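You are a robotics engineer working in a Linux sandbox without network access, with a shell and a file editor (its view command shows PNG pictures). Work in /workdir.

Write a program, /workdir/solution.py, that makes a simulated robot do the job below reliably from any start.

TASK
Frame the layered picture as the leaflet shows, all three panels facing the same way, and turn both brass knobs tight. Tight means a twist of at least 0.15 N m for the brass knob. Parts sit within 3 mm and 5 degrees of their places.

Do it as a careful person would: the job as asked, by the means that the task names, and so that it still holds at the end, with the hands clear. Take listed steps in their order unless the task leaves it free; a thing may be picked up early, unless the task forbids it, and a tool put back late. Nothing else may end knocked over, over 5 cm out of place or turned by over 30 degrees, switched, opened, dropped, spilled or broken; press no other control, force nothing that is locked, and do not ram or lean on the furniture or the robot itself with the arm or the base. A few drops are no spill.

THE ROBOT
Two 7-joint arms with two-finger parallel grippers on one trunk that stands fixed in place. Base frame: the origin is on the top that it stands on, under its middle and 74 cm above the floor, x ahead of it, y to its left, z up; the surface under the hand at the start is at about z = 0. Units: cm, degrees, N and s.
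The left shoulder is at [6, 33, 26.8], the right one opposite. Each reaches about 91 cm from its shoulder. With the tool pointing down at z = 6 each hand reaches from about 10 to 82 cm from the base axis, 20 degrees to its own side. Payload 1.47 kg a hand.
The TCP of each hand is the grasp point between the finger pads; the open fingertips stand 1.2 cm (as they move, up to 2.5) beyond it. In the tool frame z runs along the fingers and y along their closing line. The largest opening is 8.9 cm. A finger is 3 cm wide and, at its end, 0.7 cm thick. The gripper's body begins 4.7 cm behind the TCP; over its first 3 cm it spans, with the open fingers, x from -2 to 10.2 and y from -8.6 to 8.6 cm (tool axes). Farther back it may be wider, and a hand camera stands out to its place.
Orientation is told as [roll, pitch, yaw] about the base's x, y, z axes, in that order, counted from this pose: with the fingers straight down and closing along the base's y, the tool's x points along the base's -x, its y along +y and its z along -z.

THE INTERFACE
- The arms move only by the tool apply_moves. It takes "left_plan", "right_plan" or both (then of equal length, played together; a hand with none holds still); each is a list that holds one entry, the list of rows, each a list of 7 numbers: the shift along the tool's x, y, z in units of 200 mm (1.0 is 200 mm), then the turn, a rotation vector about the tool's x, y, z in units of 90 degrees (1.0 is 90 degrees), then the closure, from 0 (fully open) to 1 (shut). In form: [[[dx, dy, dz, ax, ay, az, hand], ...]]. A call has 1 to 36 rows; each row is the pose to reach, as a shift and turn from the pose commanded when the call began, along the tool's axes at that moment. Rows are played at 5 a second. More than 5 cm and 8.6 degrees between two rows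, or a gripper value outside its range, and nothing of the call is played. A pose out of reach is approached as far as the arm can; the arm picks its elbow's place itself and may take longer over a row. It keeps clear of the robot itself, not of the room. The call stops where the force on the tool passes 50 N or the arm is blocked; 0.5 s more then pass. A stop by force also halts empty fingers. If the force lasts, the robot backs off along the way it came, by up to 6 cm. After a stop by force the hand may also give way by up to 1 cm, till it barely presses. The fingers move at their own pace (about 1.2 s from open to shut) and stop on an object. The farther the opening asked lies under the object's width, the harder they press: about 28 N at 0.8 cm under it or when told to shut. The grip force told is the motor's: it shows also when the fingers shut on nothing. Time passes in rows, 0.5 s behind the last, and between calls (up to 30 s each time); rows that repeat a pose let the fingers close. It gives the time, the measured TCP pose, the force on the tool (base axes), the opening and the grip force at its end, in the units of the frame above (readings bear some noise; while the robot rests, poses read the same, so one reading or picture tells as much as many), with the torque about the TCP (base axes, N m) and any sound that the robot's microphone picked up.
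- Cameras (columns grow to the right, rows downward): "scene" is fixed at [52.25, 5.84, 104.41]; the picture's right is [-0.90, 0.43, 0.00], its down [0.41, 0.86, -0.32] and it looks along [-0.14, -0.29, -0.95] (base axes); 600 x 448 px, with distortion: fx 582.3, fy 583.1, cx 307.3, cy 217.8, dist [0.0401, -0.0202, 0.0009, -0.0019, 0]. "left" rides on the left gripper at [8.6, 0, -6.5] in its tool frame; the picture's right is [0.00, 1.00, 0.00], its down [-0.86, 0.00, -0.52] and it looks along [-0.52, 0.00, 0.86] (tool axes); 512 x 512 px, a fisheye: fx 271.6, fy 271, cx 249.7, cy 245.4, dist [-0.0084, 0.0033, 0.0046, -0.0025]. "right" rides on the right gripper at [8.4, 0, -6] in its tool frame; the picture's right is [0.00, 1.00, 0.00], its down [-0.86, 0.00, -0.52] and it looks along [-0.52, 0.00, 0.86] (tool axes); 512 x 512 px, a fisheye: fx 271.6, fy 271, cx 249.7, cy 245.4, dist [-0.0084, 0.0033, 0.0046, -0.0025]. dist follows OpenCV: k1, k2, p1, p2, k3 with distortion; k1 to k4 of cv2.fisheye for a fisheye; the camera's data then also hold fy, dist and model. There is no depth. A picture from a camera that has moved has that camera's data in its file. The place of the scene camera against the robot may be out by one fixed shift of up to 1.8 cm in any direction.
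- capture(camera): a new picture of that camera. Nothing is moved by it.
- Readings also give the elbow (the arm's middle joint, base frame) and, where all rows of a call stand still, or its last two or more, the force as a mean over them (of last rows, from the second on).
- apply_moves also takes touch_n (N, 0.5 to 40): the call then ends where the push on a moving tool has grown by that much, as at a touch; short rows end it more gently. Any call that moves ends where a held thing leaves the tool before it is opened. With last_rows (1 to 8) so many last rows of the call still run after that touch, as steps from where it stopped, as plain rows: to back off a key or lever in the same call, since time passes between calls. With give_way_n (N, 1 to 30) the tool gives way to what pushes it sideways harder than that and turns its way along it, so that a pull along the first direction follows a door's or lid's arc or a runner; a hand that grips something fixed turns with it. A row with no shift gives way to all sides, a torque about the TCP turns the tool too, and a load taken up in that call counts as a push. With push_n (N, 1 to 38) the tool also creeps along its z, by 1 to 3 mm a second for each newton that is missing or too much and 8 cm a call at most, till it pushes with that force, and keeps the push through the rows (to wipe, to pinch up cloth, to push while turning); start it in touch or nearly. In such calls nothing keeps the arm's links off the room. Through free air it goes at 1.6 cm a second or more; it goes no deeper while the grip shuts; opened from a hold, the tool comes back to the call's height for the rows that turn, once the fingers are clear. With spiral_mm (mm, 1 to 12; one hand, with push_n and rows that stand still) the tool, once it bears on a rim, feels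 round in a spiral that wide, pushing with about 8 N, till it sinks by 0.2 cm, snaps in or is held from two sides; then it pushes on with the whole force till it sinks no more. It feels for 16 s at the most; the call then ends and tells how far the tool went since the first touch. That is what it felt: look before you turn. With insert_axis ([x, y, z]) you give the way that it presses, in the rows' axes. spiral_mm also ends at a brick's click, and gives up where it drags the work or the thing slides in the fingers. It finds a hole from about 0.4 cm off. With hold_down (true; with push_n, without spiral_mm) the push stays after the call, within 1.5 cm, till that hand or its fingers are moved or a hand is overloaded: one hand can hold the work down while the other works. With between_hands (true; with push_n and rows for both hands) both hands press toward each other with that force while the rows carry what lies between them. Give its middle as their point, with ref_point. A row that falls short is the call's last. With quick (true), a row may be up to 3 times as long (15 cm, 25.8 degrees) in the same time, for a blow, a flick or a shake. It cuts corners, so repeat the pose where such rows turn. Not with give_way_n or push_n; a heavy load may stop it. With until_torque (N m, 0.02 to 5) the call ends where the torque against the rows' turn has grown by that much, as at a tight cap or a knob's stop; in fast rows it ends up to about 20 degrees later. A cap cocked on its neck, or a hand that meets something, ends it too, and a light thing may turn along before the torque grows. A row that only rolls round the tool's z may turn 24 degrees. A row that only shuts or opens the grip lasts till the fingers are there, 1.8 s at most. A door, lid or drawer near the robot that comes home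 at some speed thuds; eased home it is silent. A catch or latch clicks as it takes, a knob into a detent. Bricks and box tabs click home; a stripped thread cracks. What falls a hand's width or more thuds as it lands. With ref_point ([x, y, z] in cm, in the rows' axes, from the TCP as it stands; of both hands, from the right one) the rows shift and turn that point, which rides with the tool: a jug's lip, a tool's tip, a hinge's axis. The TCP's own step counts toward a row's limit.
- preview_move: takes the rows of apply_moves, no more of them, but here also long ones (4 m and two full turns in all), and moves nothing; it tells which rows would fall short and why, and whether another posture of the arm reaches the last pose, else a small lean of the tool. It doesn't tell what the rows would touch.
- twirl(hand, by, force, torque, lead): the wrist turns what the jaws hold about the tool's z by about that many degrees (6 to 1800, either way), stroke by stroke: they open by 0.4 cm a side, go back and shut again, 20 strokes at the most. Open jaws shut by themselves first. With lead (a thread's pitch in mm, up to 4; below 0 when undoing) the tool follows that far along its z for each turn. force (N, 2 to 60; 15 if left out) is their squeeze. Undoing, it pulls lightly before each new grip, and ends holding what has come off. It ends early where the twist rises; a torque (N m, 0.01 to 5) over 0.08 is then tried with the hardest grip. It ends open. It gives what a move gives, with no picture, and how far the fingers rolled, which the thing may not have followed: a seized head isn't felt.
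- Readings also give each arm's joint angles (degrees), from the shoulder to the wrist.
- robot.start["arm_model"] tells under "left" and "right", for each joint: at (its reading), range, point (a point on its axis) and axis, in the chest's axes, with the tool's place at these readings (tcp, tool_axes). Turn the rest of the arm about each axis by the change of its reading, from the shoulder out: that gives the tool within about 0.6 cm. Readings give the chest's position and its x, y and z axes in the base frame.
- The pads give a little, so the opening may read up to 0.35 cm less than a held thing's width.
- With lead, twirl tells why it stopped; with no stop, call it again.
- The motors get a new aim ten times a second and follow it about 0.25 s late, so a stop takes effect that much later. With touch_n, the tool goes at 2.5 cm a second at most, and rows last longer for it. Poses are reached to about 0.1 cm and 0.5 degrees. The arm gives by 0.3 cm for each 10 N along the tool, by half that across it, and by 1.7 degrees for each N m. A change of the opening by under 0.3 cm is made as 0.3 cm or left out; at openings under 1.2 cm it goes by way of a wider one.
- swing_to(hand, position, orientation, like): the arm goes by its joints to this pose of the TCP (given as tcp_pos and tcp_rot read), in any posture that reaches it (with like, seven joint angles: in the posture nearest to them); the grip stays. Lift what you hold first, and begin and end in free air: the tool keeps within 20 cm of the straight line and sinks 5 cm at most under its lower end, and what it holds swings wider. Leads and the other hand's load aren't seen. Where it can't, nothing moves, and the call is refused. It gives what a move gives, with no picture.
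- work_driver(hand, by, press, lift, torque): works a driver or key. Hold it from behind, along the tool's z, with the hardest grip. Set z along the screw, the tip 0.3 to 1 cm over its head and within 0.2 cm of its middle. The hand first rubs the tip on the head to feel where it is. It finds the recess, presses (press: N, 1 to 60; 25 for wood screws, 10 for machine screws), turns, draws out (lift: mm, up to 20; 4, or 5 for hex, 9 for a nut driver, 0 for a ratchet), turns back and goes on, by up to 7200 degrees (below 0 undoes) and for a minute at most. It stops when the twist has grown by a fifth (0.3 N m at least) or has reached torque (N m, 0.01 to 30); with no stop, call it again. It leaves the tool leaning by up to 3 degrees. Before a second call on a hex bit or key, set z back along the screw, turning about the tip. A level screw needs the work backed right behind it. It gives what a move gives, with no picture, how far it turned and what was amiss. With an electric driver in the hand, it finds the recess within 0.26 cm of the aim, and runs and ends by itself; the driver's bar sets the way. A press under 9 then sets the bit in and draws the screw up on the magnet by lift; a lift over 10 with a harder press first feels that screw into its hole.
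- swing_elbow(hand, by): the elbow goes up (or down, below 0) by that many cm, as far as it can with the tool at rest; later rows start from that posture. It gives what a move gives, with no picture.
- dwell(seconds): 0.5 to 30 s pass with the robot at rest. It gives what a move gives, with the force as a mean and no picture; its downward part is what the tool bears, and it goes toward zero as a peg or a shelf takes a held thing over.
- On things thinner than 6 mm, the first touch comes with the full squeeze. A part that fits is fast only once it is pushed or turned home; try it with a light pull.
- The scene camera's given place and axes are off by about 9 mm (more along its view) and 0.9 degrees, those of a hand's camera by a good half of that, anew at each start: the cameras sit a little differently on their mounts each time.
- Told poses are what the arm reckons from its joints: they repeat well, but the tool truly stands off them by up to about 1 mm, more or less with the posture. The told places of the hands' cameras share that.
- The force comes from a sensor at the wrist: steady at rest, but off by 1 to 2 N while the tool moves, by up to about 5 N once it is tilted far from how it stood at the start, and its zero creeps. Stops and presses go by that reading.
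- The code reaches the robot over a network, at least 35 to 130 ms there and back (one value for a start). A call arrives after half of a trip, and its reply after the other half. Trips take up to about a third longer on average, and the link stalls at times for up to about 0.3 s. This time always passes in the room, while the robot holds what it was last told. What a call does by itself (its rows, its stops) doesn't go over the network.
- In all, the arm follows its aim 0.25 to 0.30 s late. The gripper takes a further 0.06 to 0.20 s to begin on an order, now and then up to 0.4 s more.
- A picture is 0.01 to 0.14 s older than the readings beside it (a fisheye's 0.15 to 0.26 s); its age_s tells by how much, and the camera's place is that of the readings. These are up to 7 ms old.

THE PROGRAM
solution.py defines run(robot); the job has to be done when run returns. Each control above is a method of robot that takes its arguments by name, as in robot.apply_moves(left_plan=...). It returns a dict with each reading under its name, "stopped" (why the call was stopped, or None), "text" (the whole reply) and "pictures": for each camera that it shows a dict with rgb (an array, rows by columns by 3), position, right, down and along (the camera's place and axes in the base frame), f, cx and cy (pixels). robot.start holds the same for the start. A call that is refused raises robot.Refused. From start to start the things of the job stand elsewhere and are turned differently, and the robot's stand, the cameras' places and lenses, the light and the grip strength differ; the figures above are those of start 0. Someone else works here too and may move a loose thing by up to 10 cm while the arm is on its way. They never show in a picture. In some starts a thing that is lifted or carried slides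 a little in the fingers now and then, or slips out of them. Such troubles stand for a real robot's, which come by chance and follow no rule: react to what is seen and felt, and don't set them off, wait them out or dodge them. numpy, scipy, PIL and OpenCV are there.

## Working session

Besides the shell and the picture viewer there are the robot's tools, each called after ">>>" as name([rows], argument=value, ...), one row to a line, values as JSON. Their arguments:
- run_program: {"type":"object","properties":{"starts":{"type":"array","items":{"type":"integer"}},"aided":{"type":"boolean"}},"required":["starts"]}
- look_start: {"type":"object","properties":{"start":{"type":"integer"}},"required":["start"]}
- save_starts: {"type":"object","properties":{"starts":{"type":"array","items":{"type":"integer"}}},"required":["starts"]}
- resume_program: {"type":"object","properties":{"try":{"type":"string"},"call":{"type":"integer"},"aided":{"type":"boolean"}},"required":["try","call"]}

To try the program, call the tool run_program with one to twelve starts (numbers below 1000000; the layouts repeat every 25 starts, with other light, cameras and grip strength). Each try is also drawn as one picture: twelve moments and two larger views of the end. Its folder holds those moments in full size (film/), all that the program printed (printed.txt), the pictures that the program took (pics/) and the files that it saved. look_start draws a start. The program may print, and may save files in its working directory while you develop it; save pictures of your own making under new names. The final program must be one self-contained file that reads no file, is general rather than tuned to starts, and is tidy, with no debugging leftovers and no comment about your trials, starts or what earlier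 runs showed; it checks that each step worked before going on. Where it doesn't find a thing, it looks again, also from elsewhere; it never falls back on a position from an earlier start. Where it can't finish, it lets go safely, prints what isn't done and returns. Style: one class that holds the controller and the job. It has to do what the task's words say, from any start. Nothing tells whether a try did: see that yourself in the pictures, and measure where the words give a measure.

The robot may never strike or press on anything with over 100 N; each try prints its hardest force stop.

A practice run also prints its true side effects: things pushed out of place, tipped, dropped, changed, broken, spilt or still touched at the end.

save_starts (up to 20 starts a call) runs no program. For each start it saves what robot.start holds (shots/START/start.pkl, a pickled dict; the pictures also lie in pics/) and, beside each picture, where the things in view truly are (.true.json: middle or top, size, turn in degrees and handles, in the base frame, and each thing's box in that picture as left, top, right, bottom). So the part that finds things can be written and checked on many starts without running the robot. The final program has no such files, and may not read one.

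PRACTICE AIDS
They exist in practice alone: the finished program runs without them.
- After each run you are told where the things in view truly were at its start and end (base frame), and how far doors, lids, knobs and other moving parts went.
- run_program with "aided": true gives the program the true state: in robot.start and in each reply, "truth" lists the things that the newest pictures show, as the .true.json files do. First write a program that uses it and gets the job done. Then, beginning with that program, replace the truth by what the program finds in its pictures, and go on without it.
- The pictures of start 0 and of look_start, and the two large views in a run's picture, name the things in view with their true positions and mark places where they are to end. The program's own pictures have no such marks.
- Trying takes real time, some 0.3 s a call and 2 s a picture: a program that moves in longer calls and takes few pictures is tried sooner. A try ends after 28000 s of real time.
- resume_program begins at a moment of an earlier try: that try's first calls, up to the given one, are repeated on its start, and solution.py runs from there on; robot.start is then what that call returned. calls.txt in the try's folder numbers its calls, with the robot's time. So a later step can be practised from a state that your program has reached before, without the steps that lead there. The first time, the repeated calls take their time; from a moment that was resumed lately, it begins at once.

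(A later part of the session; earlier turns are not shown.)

View /workdir/v/a.png

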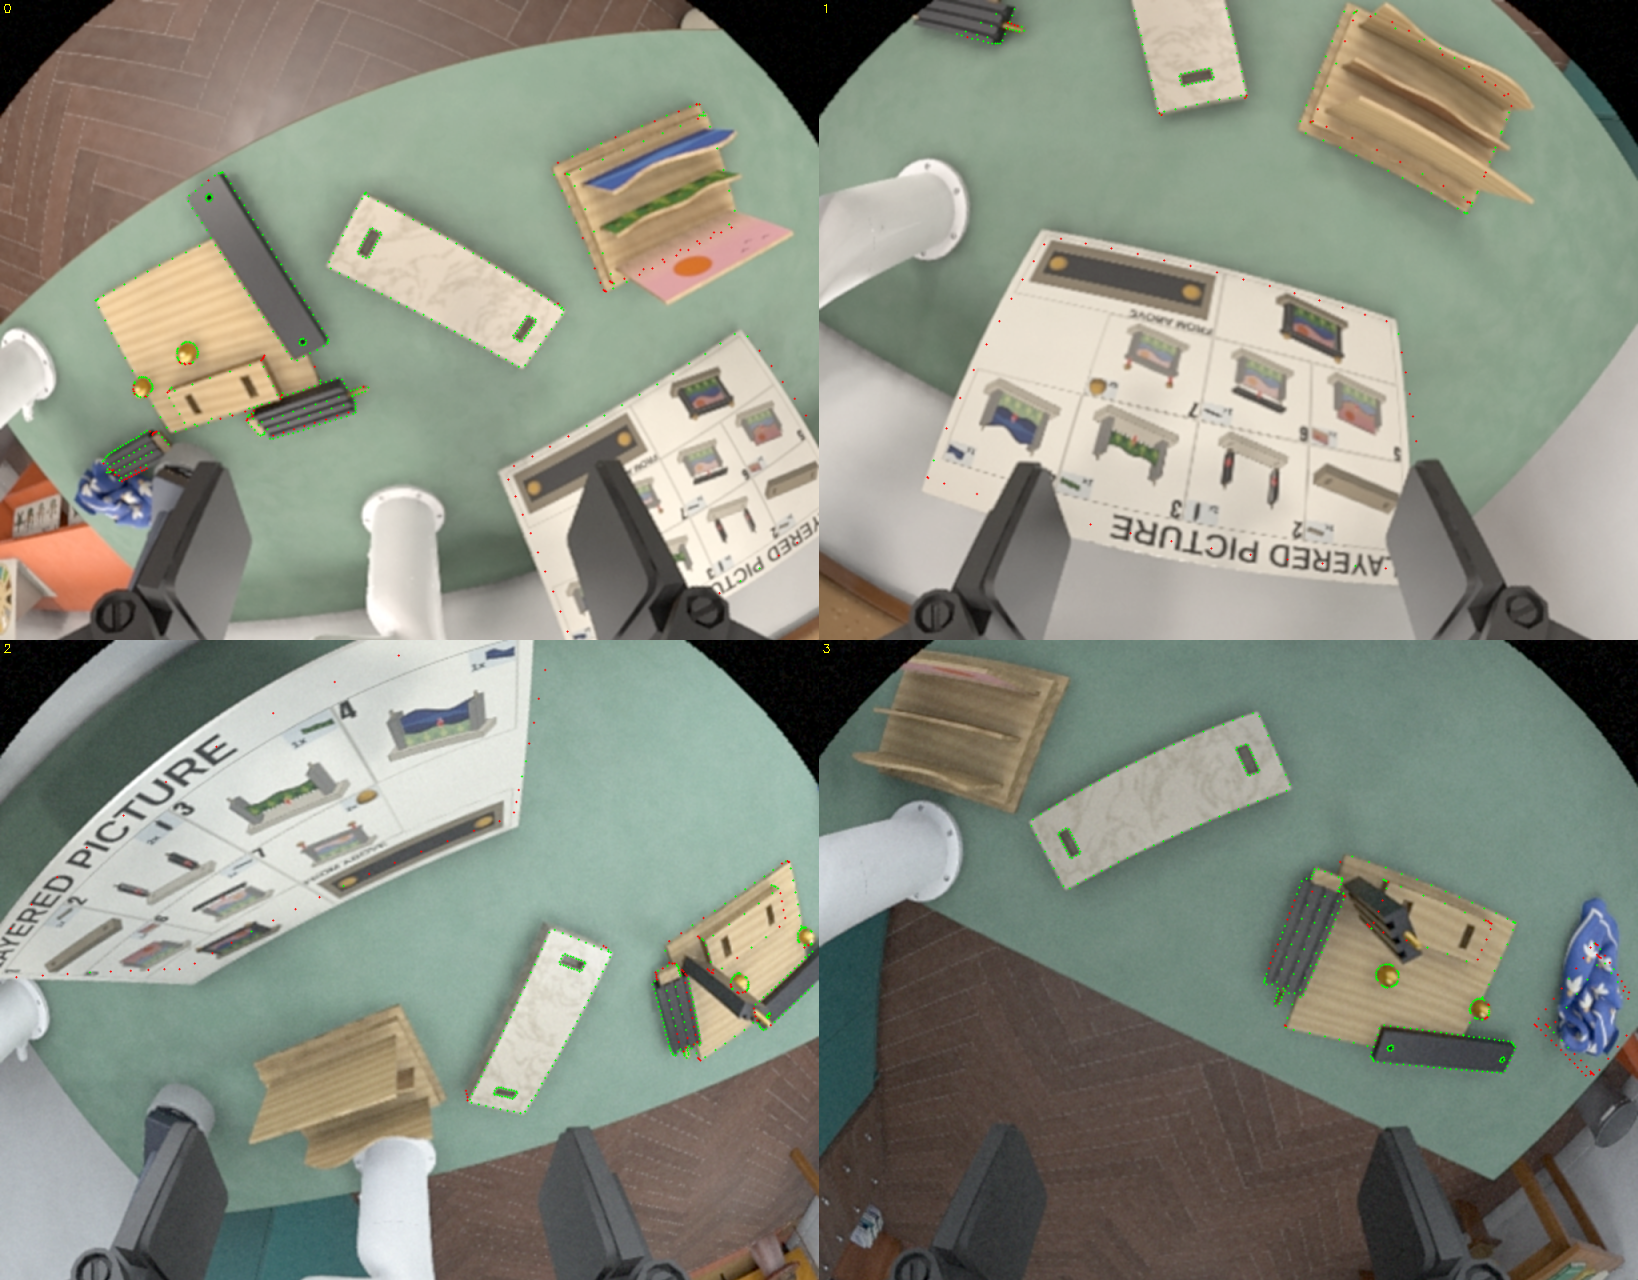

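```bash
cd /workdir && ls && ls src dev runs && wc -l src/*.py dev/*.py
```

```text
dev
mont.py
pics
runs
shots
solution.py
src
start0
t.py
tab.py
v
dev:
ba.py
meas.py
off.py
survey_only.py
x0.py

runs:
002_start1
004_start0
005_start0
006_start15
006_start6
007_start13
008_start101
008_start102
008_start104
008_start106
008_start109
008_start113
008_start114
008_start116
008_start118
008_start120
008_start123
008_start124

src:
1_base.py
3_vision.py
  513 src/1_base.py
  249 src/3_vision.py
   35 dev/ba.py
  112 dev/meas.py
   31 dev/off.py
  108 dev/survey_only.py
   88 dev/x0.py
 1136 total
```

```bash
cd /workdir && cat src/1_base.py
```

```text
"""Frames the layered picture: two posts, three panels, the rail and two brass knobs.

Lengths are in cm, angles in degrees, and poses are 4 x 4 matrices in the base frame.
"""
import itertools
from types import SimpleNamespace as Record

import cv2
import numpy as np
from scipy.spatial.transform import Rotation

X, Y, Z = np.eye(3)


# ---------------------------------------------------------------- geometry

def unit(v):
    return v / np.maximum(np.linalg.norm(v, axis=-1, keepdims=True), 1e-9)


def shift(x=0.0, y=0.0, z=0.0):
    pose = np.eye(4)
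    pose[:3, 3] = x, y, z
    return pose


def turn(axis, degrees):
    """The turn about the axis 'x', 'y' or 'z'; an array of angles gives an array of poses."""
    angle = np.radians(degrees)
    i, j = {'x': (1, 2), 'y': (2, 0), 'z': (0, 1)}[axis]
    pose = np.tile(np.eye(4), np.shape(angle) + (1, 1))
    pose[..., i, i] = pose[..., j, j] = np.cos(angle)
    pose[..., j, i] = np.sin(angle)
    pose[..., i, j] = -np.sin(angle)
    return pose


def make_pose(position, axes):
    pose = shift(*position)
    pose[:3, :3] = axes
    return pose


def pose_along(position, z_axis, x_hint):
    """The pose with the given z axis whose x axis is as near to the hint as can be."""
    z_axis = unit(z_axis)
    y_axis = unit(np.cross(z_axis, x_hint + np.array([1e-5, 2e-5, 3e-5])))
    return make_pose(position, np.column_stack([np.cross(y_axis, z_axis), y_axis, z_axis]))


def flat_pose(x, y, z, yaw):
    return shift(x, y, z) @ turn('z', yaw)


def inverse(pose):
    return np.linalg.inv(pose)


def place(pose, points):
    return np.asarray(points, float) @ pose[:3, :3].T + pose[:3, 3]


def twist(step):
    """The pose for a shift and a rotation vector."""
    return make_pose(step[:3], Rotation.from_rotvec(step[3:], degrees=True).as_matrix())


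def step_between(a, b):
    """The shift and rotation vector, in the axes of pose a, that lead to pose b."""
    change = inverse(a) @ b
    return np.r_[change[:3, 3], Rotation.from_matrix(change[:3, :3]).as_rotvec(degrees=True)]


def apart(a, b):
    """The distance and the angle between two poses."""
    step = step_between(a, b)
    return np.linalg.norm(step[:3]), np.linalg.norm(step[3:])


def angle_between(a, b):
    return np.degrees(np.arccos(np.clip(np.sum(unit(a) * unit(b), axis=-1), -1, 1)))


def ramp(value, zero, one):
    return np.clip((value - zero) / (one - zero), 0, 1)


def boxes(*ranges):
    """Boxes as rows of centre (3), axes (9) and half sizes (3), from their x, y and z ranges."""
    ranges = np.array(ranges, float).reshape(-1, 3, 2)
    axes = np.tile(np.eye(3).ravel(), (len(ranges), 1))
    return np.hstack([ranges.mean(2), axes, np.ptp(ranges, axis=2) / 2])


def unpack(solid):
    return solid[..., :3], solid[..., 3:12].reshape(solid.shape[:-1] + (3, 3)), solid[..., 12:]


def place_boxes(pose, solid):
    """The boxes moved by a pose, or by each of an array of poses."""
    centre, axes, half = unpack(solid)
    centre = centre @ np.swapaxes(pose[..., :3, :3], -1, -2) + pose[..., None, :3, 3]
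    axes = (pose[..., None, :3, :3] @ axes).reshape(centre.shape[:-1] + (9,))
    return np.concatenate([centre, axes, np.broadcast_to(half, centre.shape)], -1)


def grown(solid, by):
    return solid + np.r_[np.zeros(12), np.full(3, by)]


def corners(solid):
    centre, axes, half = unpack(solid)
    signs = np.array(list(itertools.product((-1, 1), repeat=3)))
    return centre[..., None, :] + (signs * half[..., None, :]) @ np.swapaxes(axes, -1, -2)


def lowest(solid):
    centre, axes, half = unpack(solid)
    return (centre[..., 2] - np.sum(np.abs(axes[..., 2, :]) * half, -1)).min(-1)


def clearance(moving, fixed, enough=4.0):
    """The least gap, up to `enough`, between each set of moving boxes and the fixed boxes."""
    gaps = np.full(len(moving), float(enough))
    centre, _, half = unpack(moving)
    radius = np.linalg.norm(half, axis=-1)
    for middle, frame, size in zip(*unpack(fixed)):
        local = (centre - middle) @ frame
        outside = np.linalg.norm(np.maximum(np.abs(local) - size, 0), axis=-1)
        near = np.nonzero((outside - radius < gaps[:, None]) & (gaps[:, None] > -1))
        if not len(near[0]):
            continue
        _, axes, extent = unpack(moving[near])
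        axes = frame.T @ axes
        own = np.swapaxes(axes, 1, 2)
        crossed = unit(np.cross(np.eye(3)[None, :, None], own[:, None]).reshape(-1, 9, 3) + 1e-7)
        tests = np.concatenate([np.broadcast_to(np.eye(3), own.shape), own, crossed], 1)
        gap = (np.abs(tests @ local[near][:, :, None]) - np.abs(tests @ axes) @ extent[:, :, None])
        np.minimum.at(gaps, near[0], (gap[..., 0] - np.abs(tests) @ size).max(1))
    return gaps


def hidden(points, eye, solid):
    """Which of the points lie behind or inside one of the boxes, as seen from the eye."""
    centre, _, half = unpack(solid)
    middle = points.mean(0)
    sight = eye - middle
    share = np.clip((centre - middle) @ sight / (sight @ sight), 0, 1)
    aside = np.linalg.norm(centre - middle - share[:, None] * sight, axis=1)
    spread = np.linalg.norm(points - middle, axis=1).max()
    centre, axes, half = unpack(solid[aside < np.linalg.norm(half, axis=1) + spread * (1 - share)])
    start = (points - centre[:, None]) @ axes
    ray = (eye - points) @ axes + 1e-9
    first, second = (-half[:, None] - start) / ray, (half[:, None] - start) / ray
    enter, leave = np.minimum(first, second).max(2), np.maximum(first, second).min(2)
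    return ((enter < leave) & (leave > 0) & (leave < 1)).any(0)


# ---------------------------------------------------------------- the robot's build

HANDS = ('right', 'left')
OTHER = {'right': 'left', 'left': 'right'}
SHOULDER = {'right': np.array([6.0, -33.0, 26.8]), 'left': np.array([6.0, 33.0, 26.8])}
SENSE = {'right': np.ones(7), 'left': np.array([-1.0, 1, -1, 1, -1, 1, -1])}
JOINT_LOW = np.array([-175.0, -116, -175, -3, -175, -95, -175])
JOINT_HIGH = np.array([175.0, 118, 175, 181, 175, 178, 175])
UPPER_ARM = np.array([5.25, 0, 29.3])
FOREARM = np.array([-7.75, 0, 34.25])
WRIST_TO_TCP = np.array([-7.6, 0, 24.68])
TOOL_DOWN = turn('y', 180)
FULL_OPENING = 8.9
TRUNK = np.vstack([boxes(-4.6, 4.6, -2.2, 2.2, 0, 7.5), boxes(-2.2, 2.2, -4.6, 4.6, 0, 4.2),
                   boxes(-3.6, 3.6, -3.6, 3.6, 0, 6), boxes(-9.8, 7.7, -3.1, 3.1, 7.2, 11),
                   place_boxes(shift(0, 0, 10) @ turn('y', -14), boxes(-2.5, 2.5, -2, 2, 0, 90))])


def fingertip(opening):
    """How far the fingertips stand beyond the TCP."""
    return np.sqrt(30.25 - (opening / 2 - 0.9) ** 2) - 2.99


def gripper_boxes(opening):
    """The gripper in the tool frame: two pads, two fingers, four links, the body, the camera."""
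    tip, side = fingertip(opening), opening / 2
    limbs = [(1.5, side, side + 0.7, tip - 4.2, tip), (1.3, side + 0.1, side + 1.35, tip - 5.4, tip - 1.1),
             (1.0, side + 0.3, side + 3.2, tip - 7.2, tip - 4.7),
             (0.9, side + 2.5, 5.55 + 0.66 * side, tip - 9.2, tip - 6.0)]
    fingers = [(-x, x, s * y0, s * y1, z0, z1) for x, y0, y1, z0, z1 in limbs for s in (1, -1)]
    return boxes(*fingers, (-2.4, 2.4, -5.3, 5.3, -8.5, -4.7), (-3.7, 3.7, -5, 5, -19, -8.5),
                 (-5.8, -3, -1.8, 1.8, -12.2, -8.2), (3, 8, -0.6, 0.6, -12.6, -8.8),
                 (7.4, 10.8, -1.6, 1.6, -9.8, -6.0))


def link_poses(hand, joints):
    """The poses of the upper arm, the forearm, the wrist and the tool for arrays of joint angles."""
    q = np.moveaxis(np.asarray(joints, float) * SENSE[hand], -1, 0)
    upper = shift(*SHOULDER[hand]) @ turn('z', q[0]) @ turn('y', q[1]) @ turn('z', q[2])
    fore = upper @ shift(*UPPER_ARM) @ turn('y', q[3])
    wrist = fore @ shift(*FOREARM) @ turn('z', q[4]) @ turn('y', q[5])
    return upper, fore, wrist, wrist @ shift(*WRIST_TO_TCP) @ turn('z', 180)


def arm_boxes(hand, joints):
    """The moving links: upper arm (two boxes), forearm (two) and wrist (two)."""
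    upper, fore, wrist, _ = link_poses(hand, joints)
    return np.concatenate([
        place_boxes(upper, boxes((-4.8, 4.8, -7, 7, 4, 20), (-3, 9.5, -7, 7, 20, 34))),
        place_boxes(fore, boxes((-11.5, 3, -8, 8, -4, 15), (-11.7, -3.8, -5, 5, 15, 37))),
        place_boxes(wrist, boxes((-4, 4, -6, 6, -4, 4), (-11.6, -3.6, -4, 4, -4.5, 6)))], -2)


def column_boxes(hand):
    """The arm's foot, column and shoulder."""
    column = [place_boxes(turn('z', yaw), boxes(-4.5, 4.5, -1.9, 1.9, 0, 21)) for yaw in (0, 45, 90, 135)]
    rest = boxes((-5.5, 5.5, -5.5, 5.5, 0, 1), (-9, 0, -2.5, 2.5, 0, 7), (-5.5, 5.5, -5.5, 5.5, 20, 32))
    return place_boxes(shift(*SHOULDER[hand][:2]), np.vstack(column + [rest]))


def all_postures(hand, tools, step):
    """Inverse kinematics over a sweep of the last joint: the tool's index and the joint angles."""
    roll = np.arange(-168, 168.1, step)
    wrist = tools[:, None, :3, :3] @ turn('z', 180 - roll)[:, :3, :3]
    reach = tools[:, None, :3, 3] - SHOULDER[hand] - wrist @ WRIST_TO_TCP
    upper, fore = np.linalg.norm(UPPER_ARM), np.linalg.norm(FOREARM)
    bend = (np.sum(reach ** 2, -1) - upper ** 2 - fore ** 2) / (2 * upper * fore)
    index, which = np.nonzero(np.abs(bend) < 0.97)
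    wrist, reach, roll = wrist[index, which], unit(reach[index, which]), roll[which]
    elbow = np.degrees(np.arccos(bend[index, which])) + angle_between(UPPER_ARM, FOREARM)
    bent = turn('y', elbow)[:, :3, :3]
    local = unit(UPPER_ARM + bent @ FOREARM)
    a, b = np.sum(reach * wrist[:, :, 2], 1), -np.sum(reach * wrist[:, :, 0], 1)
    cosine = np.sum(local * bent[:, :, 2], 1) / np.hypot(a, b)
    keep = np.repeat(np.nonzero(np.abs(cosine) < 1)[0], 2)
    index, wrist, reach, bent, local = (v[keep] for v in (index, wrist, reach, bent, local))
    pitch = np.arctan2(b, a)[keep] + np.resize([1, -1], len(keep)) * np.arccos(cosine[keep])
    along = np.cos(pitch)[:, None] * wrist[:, :, 2] - np.sin(pitch)[:, None] * wrist[:, :, 0]

    def frame(u, v):
        normal = unit(np.cross(u, v))
        return np.stack([u, normal, np.cross(u, normal)], 2)

    arm = frame(reach, along) @ np.swapaxes(frame(local, bent[:, :, 2]), 1, 2)
    rest = np.swapaxes(arm @ bent, 1, 2) @ wrist
    lean = np.where(arm[:, 2, 0] < 0, 1, -1)
    joints = np.degrees(np.column_stack([
        np.arctan2(lean * arm[:, 1, 2], lean * arm[:, 0, 2]), lean * np.arccos(np.clip(arm[:, 2, 2], -1, 1)),
        np.arctan2(lean * arm[:, 2, 1], -lean * arm[:, 2, 0]), np.radians(elbow[keep]),
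        np.arctan2(-rest[:, 0, 1], rest[:, 1, 1]), pitch, np.radians(roll[keep])]))
    joints = (joints * SENSE[hand] + 180) % 360 - 180
    inside = np.all((joints > JOINT_LOW + 5) & (joints < JOINT_HIGH - 5), 1)
    return index[inside], joints[inside]


# ---------------------------------------------------------------- the things' shapes

# What tells a surface from its surroundings: weights of the logarithms of red, green and blue.
NONE, ANY, BLACK, PALE, BRASS, GREEN, BLUE, PINK = range(8)
CONTRAST = np.array([[0, 0, 0], [0, 0, 0], [-0.3, -0.5, -0.2], [0.7, 0, 0.5], [0.7, 0.1, -0.8],
                     [-0.4, 0.5, -0.5], [-0.7, 0, 0.7], [0.7, -1.4, 0.7]])

PLINTH_TOP = 2.8
SOCKET = 9.7
POST_HEIGHT = 12.5
STUD_TOP = 15.1
TENON = 1.5
GROOVE_PITCH = 1.4
RAIL_HEIGHT = 1.6
PANEL_HALF = 9.05
RACK_FLOOR = 1.0
RACK_PITCH = 5.25
KNOB_BASE = -1.2
KNOB_PROFILE = np.array([(1.12, -1.2), (1.28, -1.02), (1.28, 0.0), (1.08, 0.36), (0.96, 0.62),
                         (0.76, 0.9), (0.52, 1.08), (0.27, 1.19), (0, 1.23)])


def panel_top(name, x):
    """The height of a panel's upper edge along its length."""
    mean, swing, crest, wave = {'meadow': (4.9, 0.5, 0, 9.05), 'hills': (7.5, 1.3, -4.3, 13.6),
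                                'sky': (12.4, 0, 0, 1)}[name]
    return mean + swing * np.cos(2 * np.pi * (x - crest) / wave)


def edge(a, b, first, second, outline, crease, spacing=0.8, weight=1.0):
    """Samples of the edge between two faces: point, direction, the faces' normals, the contrast
    where it is an outline, the contrast where both faces are seen, and the length it stands for."""
    a, b = np.array(a, float), np.array(b, float)
    length = np.linalg.norm(b - a)
    count = max(1, round(length / spacing))
    points = a + ((np.arange(count) + 0.5) / count)[:, None] * (b - a)
    rest = np.r_[unit(b - a), first, second, outline, crease, weight * length / count]
    return np.hstack([points, np.tile(rest, (count, 1))])


def box_edges(ranges, outline, crease, spacing=0.8, skip=None, top=None):
    """The edges of a box, but for those round the face with the normal `skip`."""
    centre, _, half = unpack(boxes(ranges)[0])
    rows = []
    for (i, j), s, t in itertools.product(((2, 0), (2, 1), (0, 1)), (1, -1), (1, -1)):
        first, second, along = s * np.eye(3)[i], t * np.eye(3)[j], np.eye(3)[3 - i - j] * half
        if skip is None or max(first @ skip, second @ skip) < 0.5:
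            middle = centre + (first + second) * half
            rows.append(edge(middle - along, middle + along, first, second, outline,
                             top if top and first[2] > 0 else crease, min(spacing, along.sum() / 2)))
    return np.vstack(rows)


def hole_edges(rim, normal, contrast, spacing=0.4, weight=2.0):
    """The edges of a hole whose rim runs anticlockwise about the normal."""
    rim = np.array(rim, float)
    return np.vstack([edge(a, b, normal, np.cross(normal, unit(b - a)), contrast, contrast, spacing, weight)
                      for a, b in zip(rim, np.roll(rim, -1, 0))])


def circle(x, z, radius, count=10):
    angles = np.arange(count) * 2 * np.pi / count
    radius = radius / np.cos(np.pi / count)
    return np.column_stack([x + radius * np.cos(angles), radius * np.sin(angles), np.full(count, z)])


def plinth_shape():
    body = (-12.5, 12.5, -4.25, 4.25, 0, PLINTH_TOP)
    rim = np.array([(0.635, 1.535, 0), (-0.635, 1.535, 0), (-0.635, -1.535, 0), (0.635, -1.535, 0)])
    sockets = [hole_edges(rim + (x, 0, PLINTH_TOP), Z, PALE) for x in (SOCKET, -SOCKET)]
    return Record(solid=boxes(body), edges=np.vstack([box_edges(body, PALE, NONE, 1, -Z, PALE)] + sockets))


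def post_shape():
    tenon = (-0.6, 0.6, -1.5, 1.5, -TENON, 0)
    walls = [-2.3, -1.75, -1.05, -0.35, 0.35, 1.05, 1.75, 2.3]
    rows = [box_edges((-0.8, 1.2, -2.3, 2.3, 0, POST_HEIGHT), BLACK, NONE, skip=X),
            box_edges(tenon, ANY, NONE, skip=Z)]
    for k, y in enumerate(walls):
        side, outer = (Y if k % 2 else -Y), k in (0, 7)
        rows.append(edge((1.2, y, 0), (1.2, y, POST_HEIGHT), X, side, BLACK, NONE) if outer else
                    edge((1.2, y, 0), (1.2, y, POST_HEIGHT), X, side, NONE, ANY, 1.5, 0.4))
        for z, end in ((0, -Z), (POST_HEIGHT, Z)) if k < 7 else ():
            x = 0.6 if k % 2 else 1.2
            rows.append(edge((x, y, z), (x, walls[k + 1], z), end, X, BLACK, NONE))
    ribs = [(0.5, 1.2, walls[k], walls[k + 1], 0, POST_HEIGHT) for k in (0, 2, 4, 6)]
    return Record(edges=np.vstack(rows), solid=boxes(
        (-0.8, 0.6, -2.3, 2.3, 0, POST_HEIGHT), tenon, (-0.2, 0.2, -0.2, 0.2, POST_HEIGHT, STUD_TOP), *ribs))


def rail_shape():
    body = (-11.3, 11.3, -2.3, 2.3, -RAIL_HEIGHT / 2, RAIL_HEIGHT / 2)
    holes = [hole_edges(circle(x, s * RAIL_HEIGHT / 2, 0.4)[::s], s * Z, PALE)
             for x in (SOCKET, -SOCKET) for s in (1, -1)]
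    return Record(solid=boxes(body), edges=np.vstack([box_edges(body, BLACK, NONE, 1)] + holes))


def panel_shape(name, paint):
    """A panel stands on its origin, with the painted face toward -y."""
    xs = np.linspace(-PANEL_HALF, PANEL_HALF, 25)
    rim = [(-PANEL_HALF, 0)] + list(zip(xs, panel_top(name, xs))) + [(PANEL_HALF, 0), (-PANEL_HALF, 0)]
    rows = []
    for (x0, z0), (x1, z1) in zip(rim, rim[1:]):
        out = unit(np.array([z0 - z1, 0, x1 - x0]))
        rows += [edge((x0, -0.2, z0), (x1, -0.2, z1), -Y, out, ANY, paint),
                 edge((x0, 0.2, z0), (x1, 0.2, z1), Y, out, ANY, NONE)]
    for x, end in ((PANEL_HALF, X), (-PANEL_HALF, -X)):
        for z, face in ((panel_top(name, x), Z), (0, -Z)):
            rows.append(edge((x, -0.1, z), (x, 0.1, z), face, end, ANY, NONE, 0.07, 8))
    slices = [(a, b, -0.2, 0.2, 0, panel_top(name, np.linspace(a, b, 5)).min())
              for a, b in zip(xs[::3], xs[3::3])]
    return Record(solid=boxes(*slices), edges=np.vstack(rows))


def leaflet_shape():
    lean, sheet = shift(0, -9.6, 0) @ turn('x', -25), (-21, 21, 0, 0.2, 0, 29.2)
    rows = box_edges(sheet, PALE, NONE, 3)
    rows[:, :12] = (rows[:, :12].reshape(-1, 3) @ lean[:3, :3].T).reshape(-1, 12)
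    rows[:, :3] += lean[:3, 3]
    prop = boxes((-19, 19, -9, 9.7, 0, 0.5), (-17, 17, -3, 9, 0, 12), (-17, 17, 1, 5, 12, 22))
    return Record(solid=np.vstack([place_boxes(lean, boxes(sheet)), prop]), edges=rows)


def stand_shape(base, block):
    return Record(solid=boxes(base, block), edges=np.vstack(
        [box_edges(base, BRASS, NONE, 2), box_edges(block, ANY, ANY, 3, skip=-Z)]))


def round_edges(kind, eye):
    """The outlines of the round shapes, which depend on where they are seen from."""
    if kind == 'post':
        side = unit(np.cross(Z, eye))
        far, top = np.cross(Z, side), STUD_TOP * Z
        return [edge(0.3 * s + (POST_HEIGHT + 0.2) * Z, 0.3 * s + top - 0.2 * Z, s - far, s + far,
                     BRASS, NONE, 0.45, 2) for s in (side, -side)] + [
            edge(top + 0.24 * s - 0.05 * side, top + 0.24 * s + 0.05 * side, Z, s, BRASS, NONE, 1, 10)
            for s in (far, -far)]
    if kind != 'knob':
        return []
    frame = pose_along(np.zeros(3), eye, X)
    sight, out = frame[:3, 2], unit(place(frame, circle(0, 0, 1, 32)))
    normal = unit(out + sight * 1.25 / np.linalg.norm(eye))
    radial = unit(normal * (1, 1, 0))
    extent = np.column_stack([np.sum(normal * radial, 1), normal[:, 2]]) @ KNOB_PROFILE.T
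    radius, height = KNOB_PROFILE[extent.argmax(1)].T
    outline = np.hstack([radial * radius[:, None] + Z * height[:, None], np.cross(sight, out),
                         normal + sight, normal - sight, np.tile([BRASS, NONE, 0.3], (len(out), 1))])
    return [outline] + ([hole_edges(circle(0, KNOB_BASE, 0.33)[::-1], -Z, ANY, weight=1)]
                        if sight[2] < -0.45 else [])


PANELS = ('meadow', 'hills', 'sky')
SHAPES = {
    'plinth': plinth_shape(), 'post': post_shape(), 'rail': rail_shape(), 'leaflet': leaflet_shape(),
    'meadow': panel_shape('meadow', GREEN), 'hills': panel_shape('hills', BLUE), 'sky': panel_shape('sky', PINK),
    'knob': Record(solid=boxes((-1.15, 1.15, -1.15, 1.15, KNOB_BASE, 0.3), (-0.7, 0.7, -0.7, 0.7, 0, 1.15)),
                   edges=np.zeros((0, 15))),
    'board': stand_shape((-12.5, 12.5, -11, 11, 0, 0.8), (-7.5, 7.5, 4.25, 9.75, 0.8, 2.6)),
    'rack': stand_shape((-10.75, 10.75, -8, 8, 0, RACK_FLOOR), (-9.9, 9.9, -6.8, 6.8, RACK_FLOOR, 2.4)),
}


def new_thing(kind, pose):
    return Record(kind=kind, pose=pose, hand=None, hold=None, views=[], seat=None)


def solid_of(thing):
    return place_boxes(thing.pose, SHAPES[thing.kind].solid)


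def middle_of(thing):
    points = corners(SHAPES[thing.kind].solid).reshape(-1, 3)
    return place(thing.pose, (points.min(0) + points.max(0)) / 2)


# ---------------------------------------------------------------- pictures

CELL = 0.5
GRID = np.stack(np.meshgrid(np.arange(-25, 105, CELL), np.arange(-105, 45, CELL)), -1).astype(np.float32)

# How far a fit may move a thing: three shifts and three turns, as standard deviations.
LOOSE = (1.0, 1.0, 0.6, 8.0, 8.0, 10.0)
FLAT = (1.5, 1.5, 0.01, 0.02, 0.02, 10.0)
FIXED = (0.003,) * 6


def project(lens, camera, points):
    """The pixels at which a fisheye camera at the given pose sees the points."""
    local = (points - camera[:3, 3].astype(points.dtype)) @ camera[:3, :3].astype(points.dtype)
    aside = np.hypot(local[..., 0], local[..., 1]) + 1e-9
    angle = np.minimum(np.arctan2(aside, local[..., 2]), 1.4)
    k, square = [float(v) for v in lens['dist']], angle * angle
    scale = angle * (1 + square * (k[0] + square * (k[1] + square * (k[2] + square * k[3])))) / aside
    return np.stack([lens['cx'] + lens['f'] * scale * local[..., 0],
                     lens['cy'] + lens['fy'] * scale * local[..., 1]], -1)


def sample(image, pixels, how=cv2.INTER_LINEAR):
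    """The image's values at a list or a table of pixels; 0 outside."""
    values = cv2.remap(image, np.array(pixels, np.float32, ndmin=3), None, how)
    return values[0] if pixels.ndim == 2 else values


def materials(rgb):
    """How much each pixel looks like each material, with the table top as the colour reference."""
    image = cv2.GaussianBlur(rgb.astype(np.float32), (0, 0), 0.8) + 4
    r, g, b = np.moveaxis(image, 2, 0)
    top = (g * g > 1.22 * r * b) & (g > b) & (g > r) & (r > 0.55 * g) & (b > 0.6 * g) & (g > 45)
    tone = np.log(image / (np.percentile(image[top], 65, axis=0) if top.sum() > 500 else (118, 145, 122)))
    light, red, blue = tone[..., 1], tone[..., 0] - tone[..., 1], tone[..., 2] - tone[..., 1]
    table = ramp(np.hypot(red, blue), 0.13, 0.07) * ramp(light, -1.25, -0.95)
    floor = ramp(red, 0.33, 0.39) * ramp(np.abs(blue), 0.12, 0.08) * ramp(light, -1.2, -1.0)
    grey = ramp(blue, 0.08, 0.12) * ramp(red, 0.36, 0.3) * ramp(light, -0.15, -0.35)
    found = dict(
        table=table, floor=floor,
        black=np.maximum(grey, ramp(light, -0.8, -1.05) * (1 - table) * (1 - floor))
        * ramp(blue, 0.4, 0.3) * ramp(blue, -0.45, -0.3),
        pale=ramp(np.abs(red - 0.26), 0.11, 0.07) * ramp(np.abs(blue - 0.05), 0.12, 0.08) * ramp(light, -0.4, -0.2),
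        wood=ramp(red, 0.27, 0.33) * ramp(blue, -0.08, -0.14) * ramp(blue, -0.48, -0.38) * ramp(light, -1.2, -1),
        brass=ramp(red, 0.15, 0.27) * ramp(red, 0.85, 0.75) * ramp(blue, -0.35, -0.45),
        meadow=ramp(red, 0.3, 0.2) * ramp(blue, -0.25, -0.4),
        hills=ramp(blue, 0.35, 0.5),
        sky=ramp(red, 0.42, 0.5) * ramp(blue, 0.06, 0.12))
    return {name: (255 * share).astype(np.uint8) for name, share in found.items()}


def patch_kernel(patches, yaw, cell):
    """A filter that sums the weighted means over rectangles (weight, x, y, length, width)."""
    reach = int(max(np.hypot(abs(x) + a / 2, abs(y) + b / 2) for _, x, y, a, b in patches) / cell) + 1
    steps = np.arange(-reach, reach + 1) * cell
    local = np.stack(np.meshgrid(steps, steps), -1) @ turn('z', yaw)[:2, :2]
    kernel = np.zeros(local.shape[:2], np.float32)
    for weight, x, y, length, width in patches:
        inside = ramp((np.abs(local - (x, y)) - (length / 2, width / 2)).max(-1), cell / 2, -cell / 2)
        kernel += weight * inside / inside.sum()
    return kernel


def framed(length, width, rim=1.5, weight=0.6):
    """A rectangle that counts for a match, within a frame that counts against it."""
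    x, y = (length + rim) / 2 + 0.5, (width + rim) / 2 + 0.5
    return [(1, 0, 0, length, width)] + [patch for s in (1, -1) for patch in (
        (-weight / 4, s * x, 0, rim, width), (-weight / 4, 0, s * y, length, rim))]


def best_matches(layers, yaws, count=1, thin=1, spacing=3.0):
    """The best places (score, x, y, yaw) for patterns of patches on plan maps."""
    grid = GRID[::thin, ::thin]
    scores = np.array([sum(cv2.filter2D(plan[::thin, ::thin], -1, patch_kernel(patches, yaw, CELL * thin),
                                        borderType=cv2.BORDER_CONSTANT) for plan, patches in layers)
                       for yaw in yaws])
    best, which = scores.max(0), scores.argmax(0)
    found = []
    for _ in range(count):
        cell = np.unravel_index(best.argmax(), best.shape)
        found.append((float(best[cell]), *grid[cell].astype(float), yaws[which[cell]]))
        best[np.linalg.norm(grid - grid[cell], axis=-1) < spacing] = -1
    return found
```

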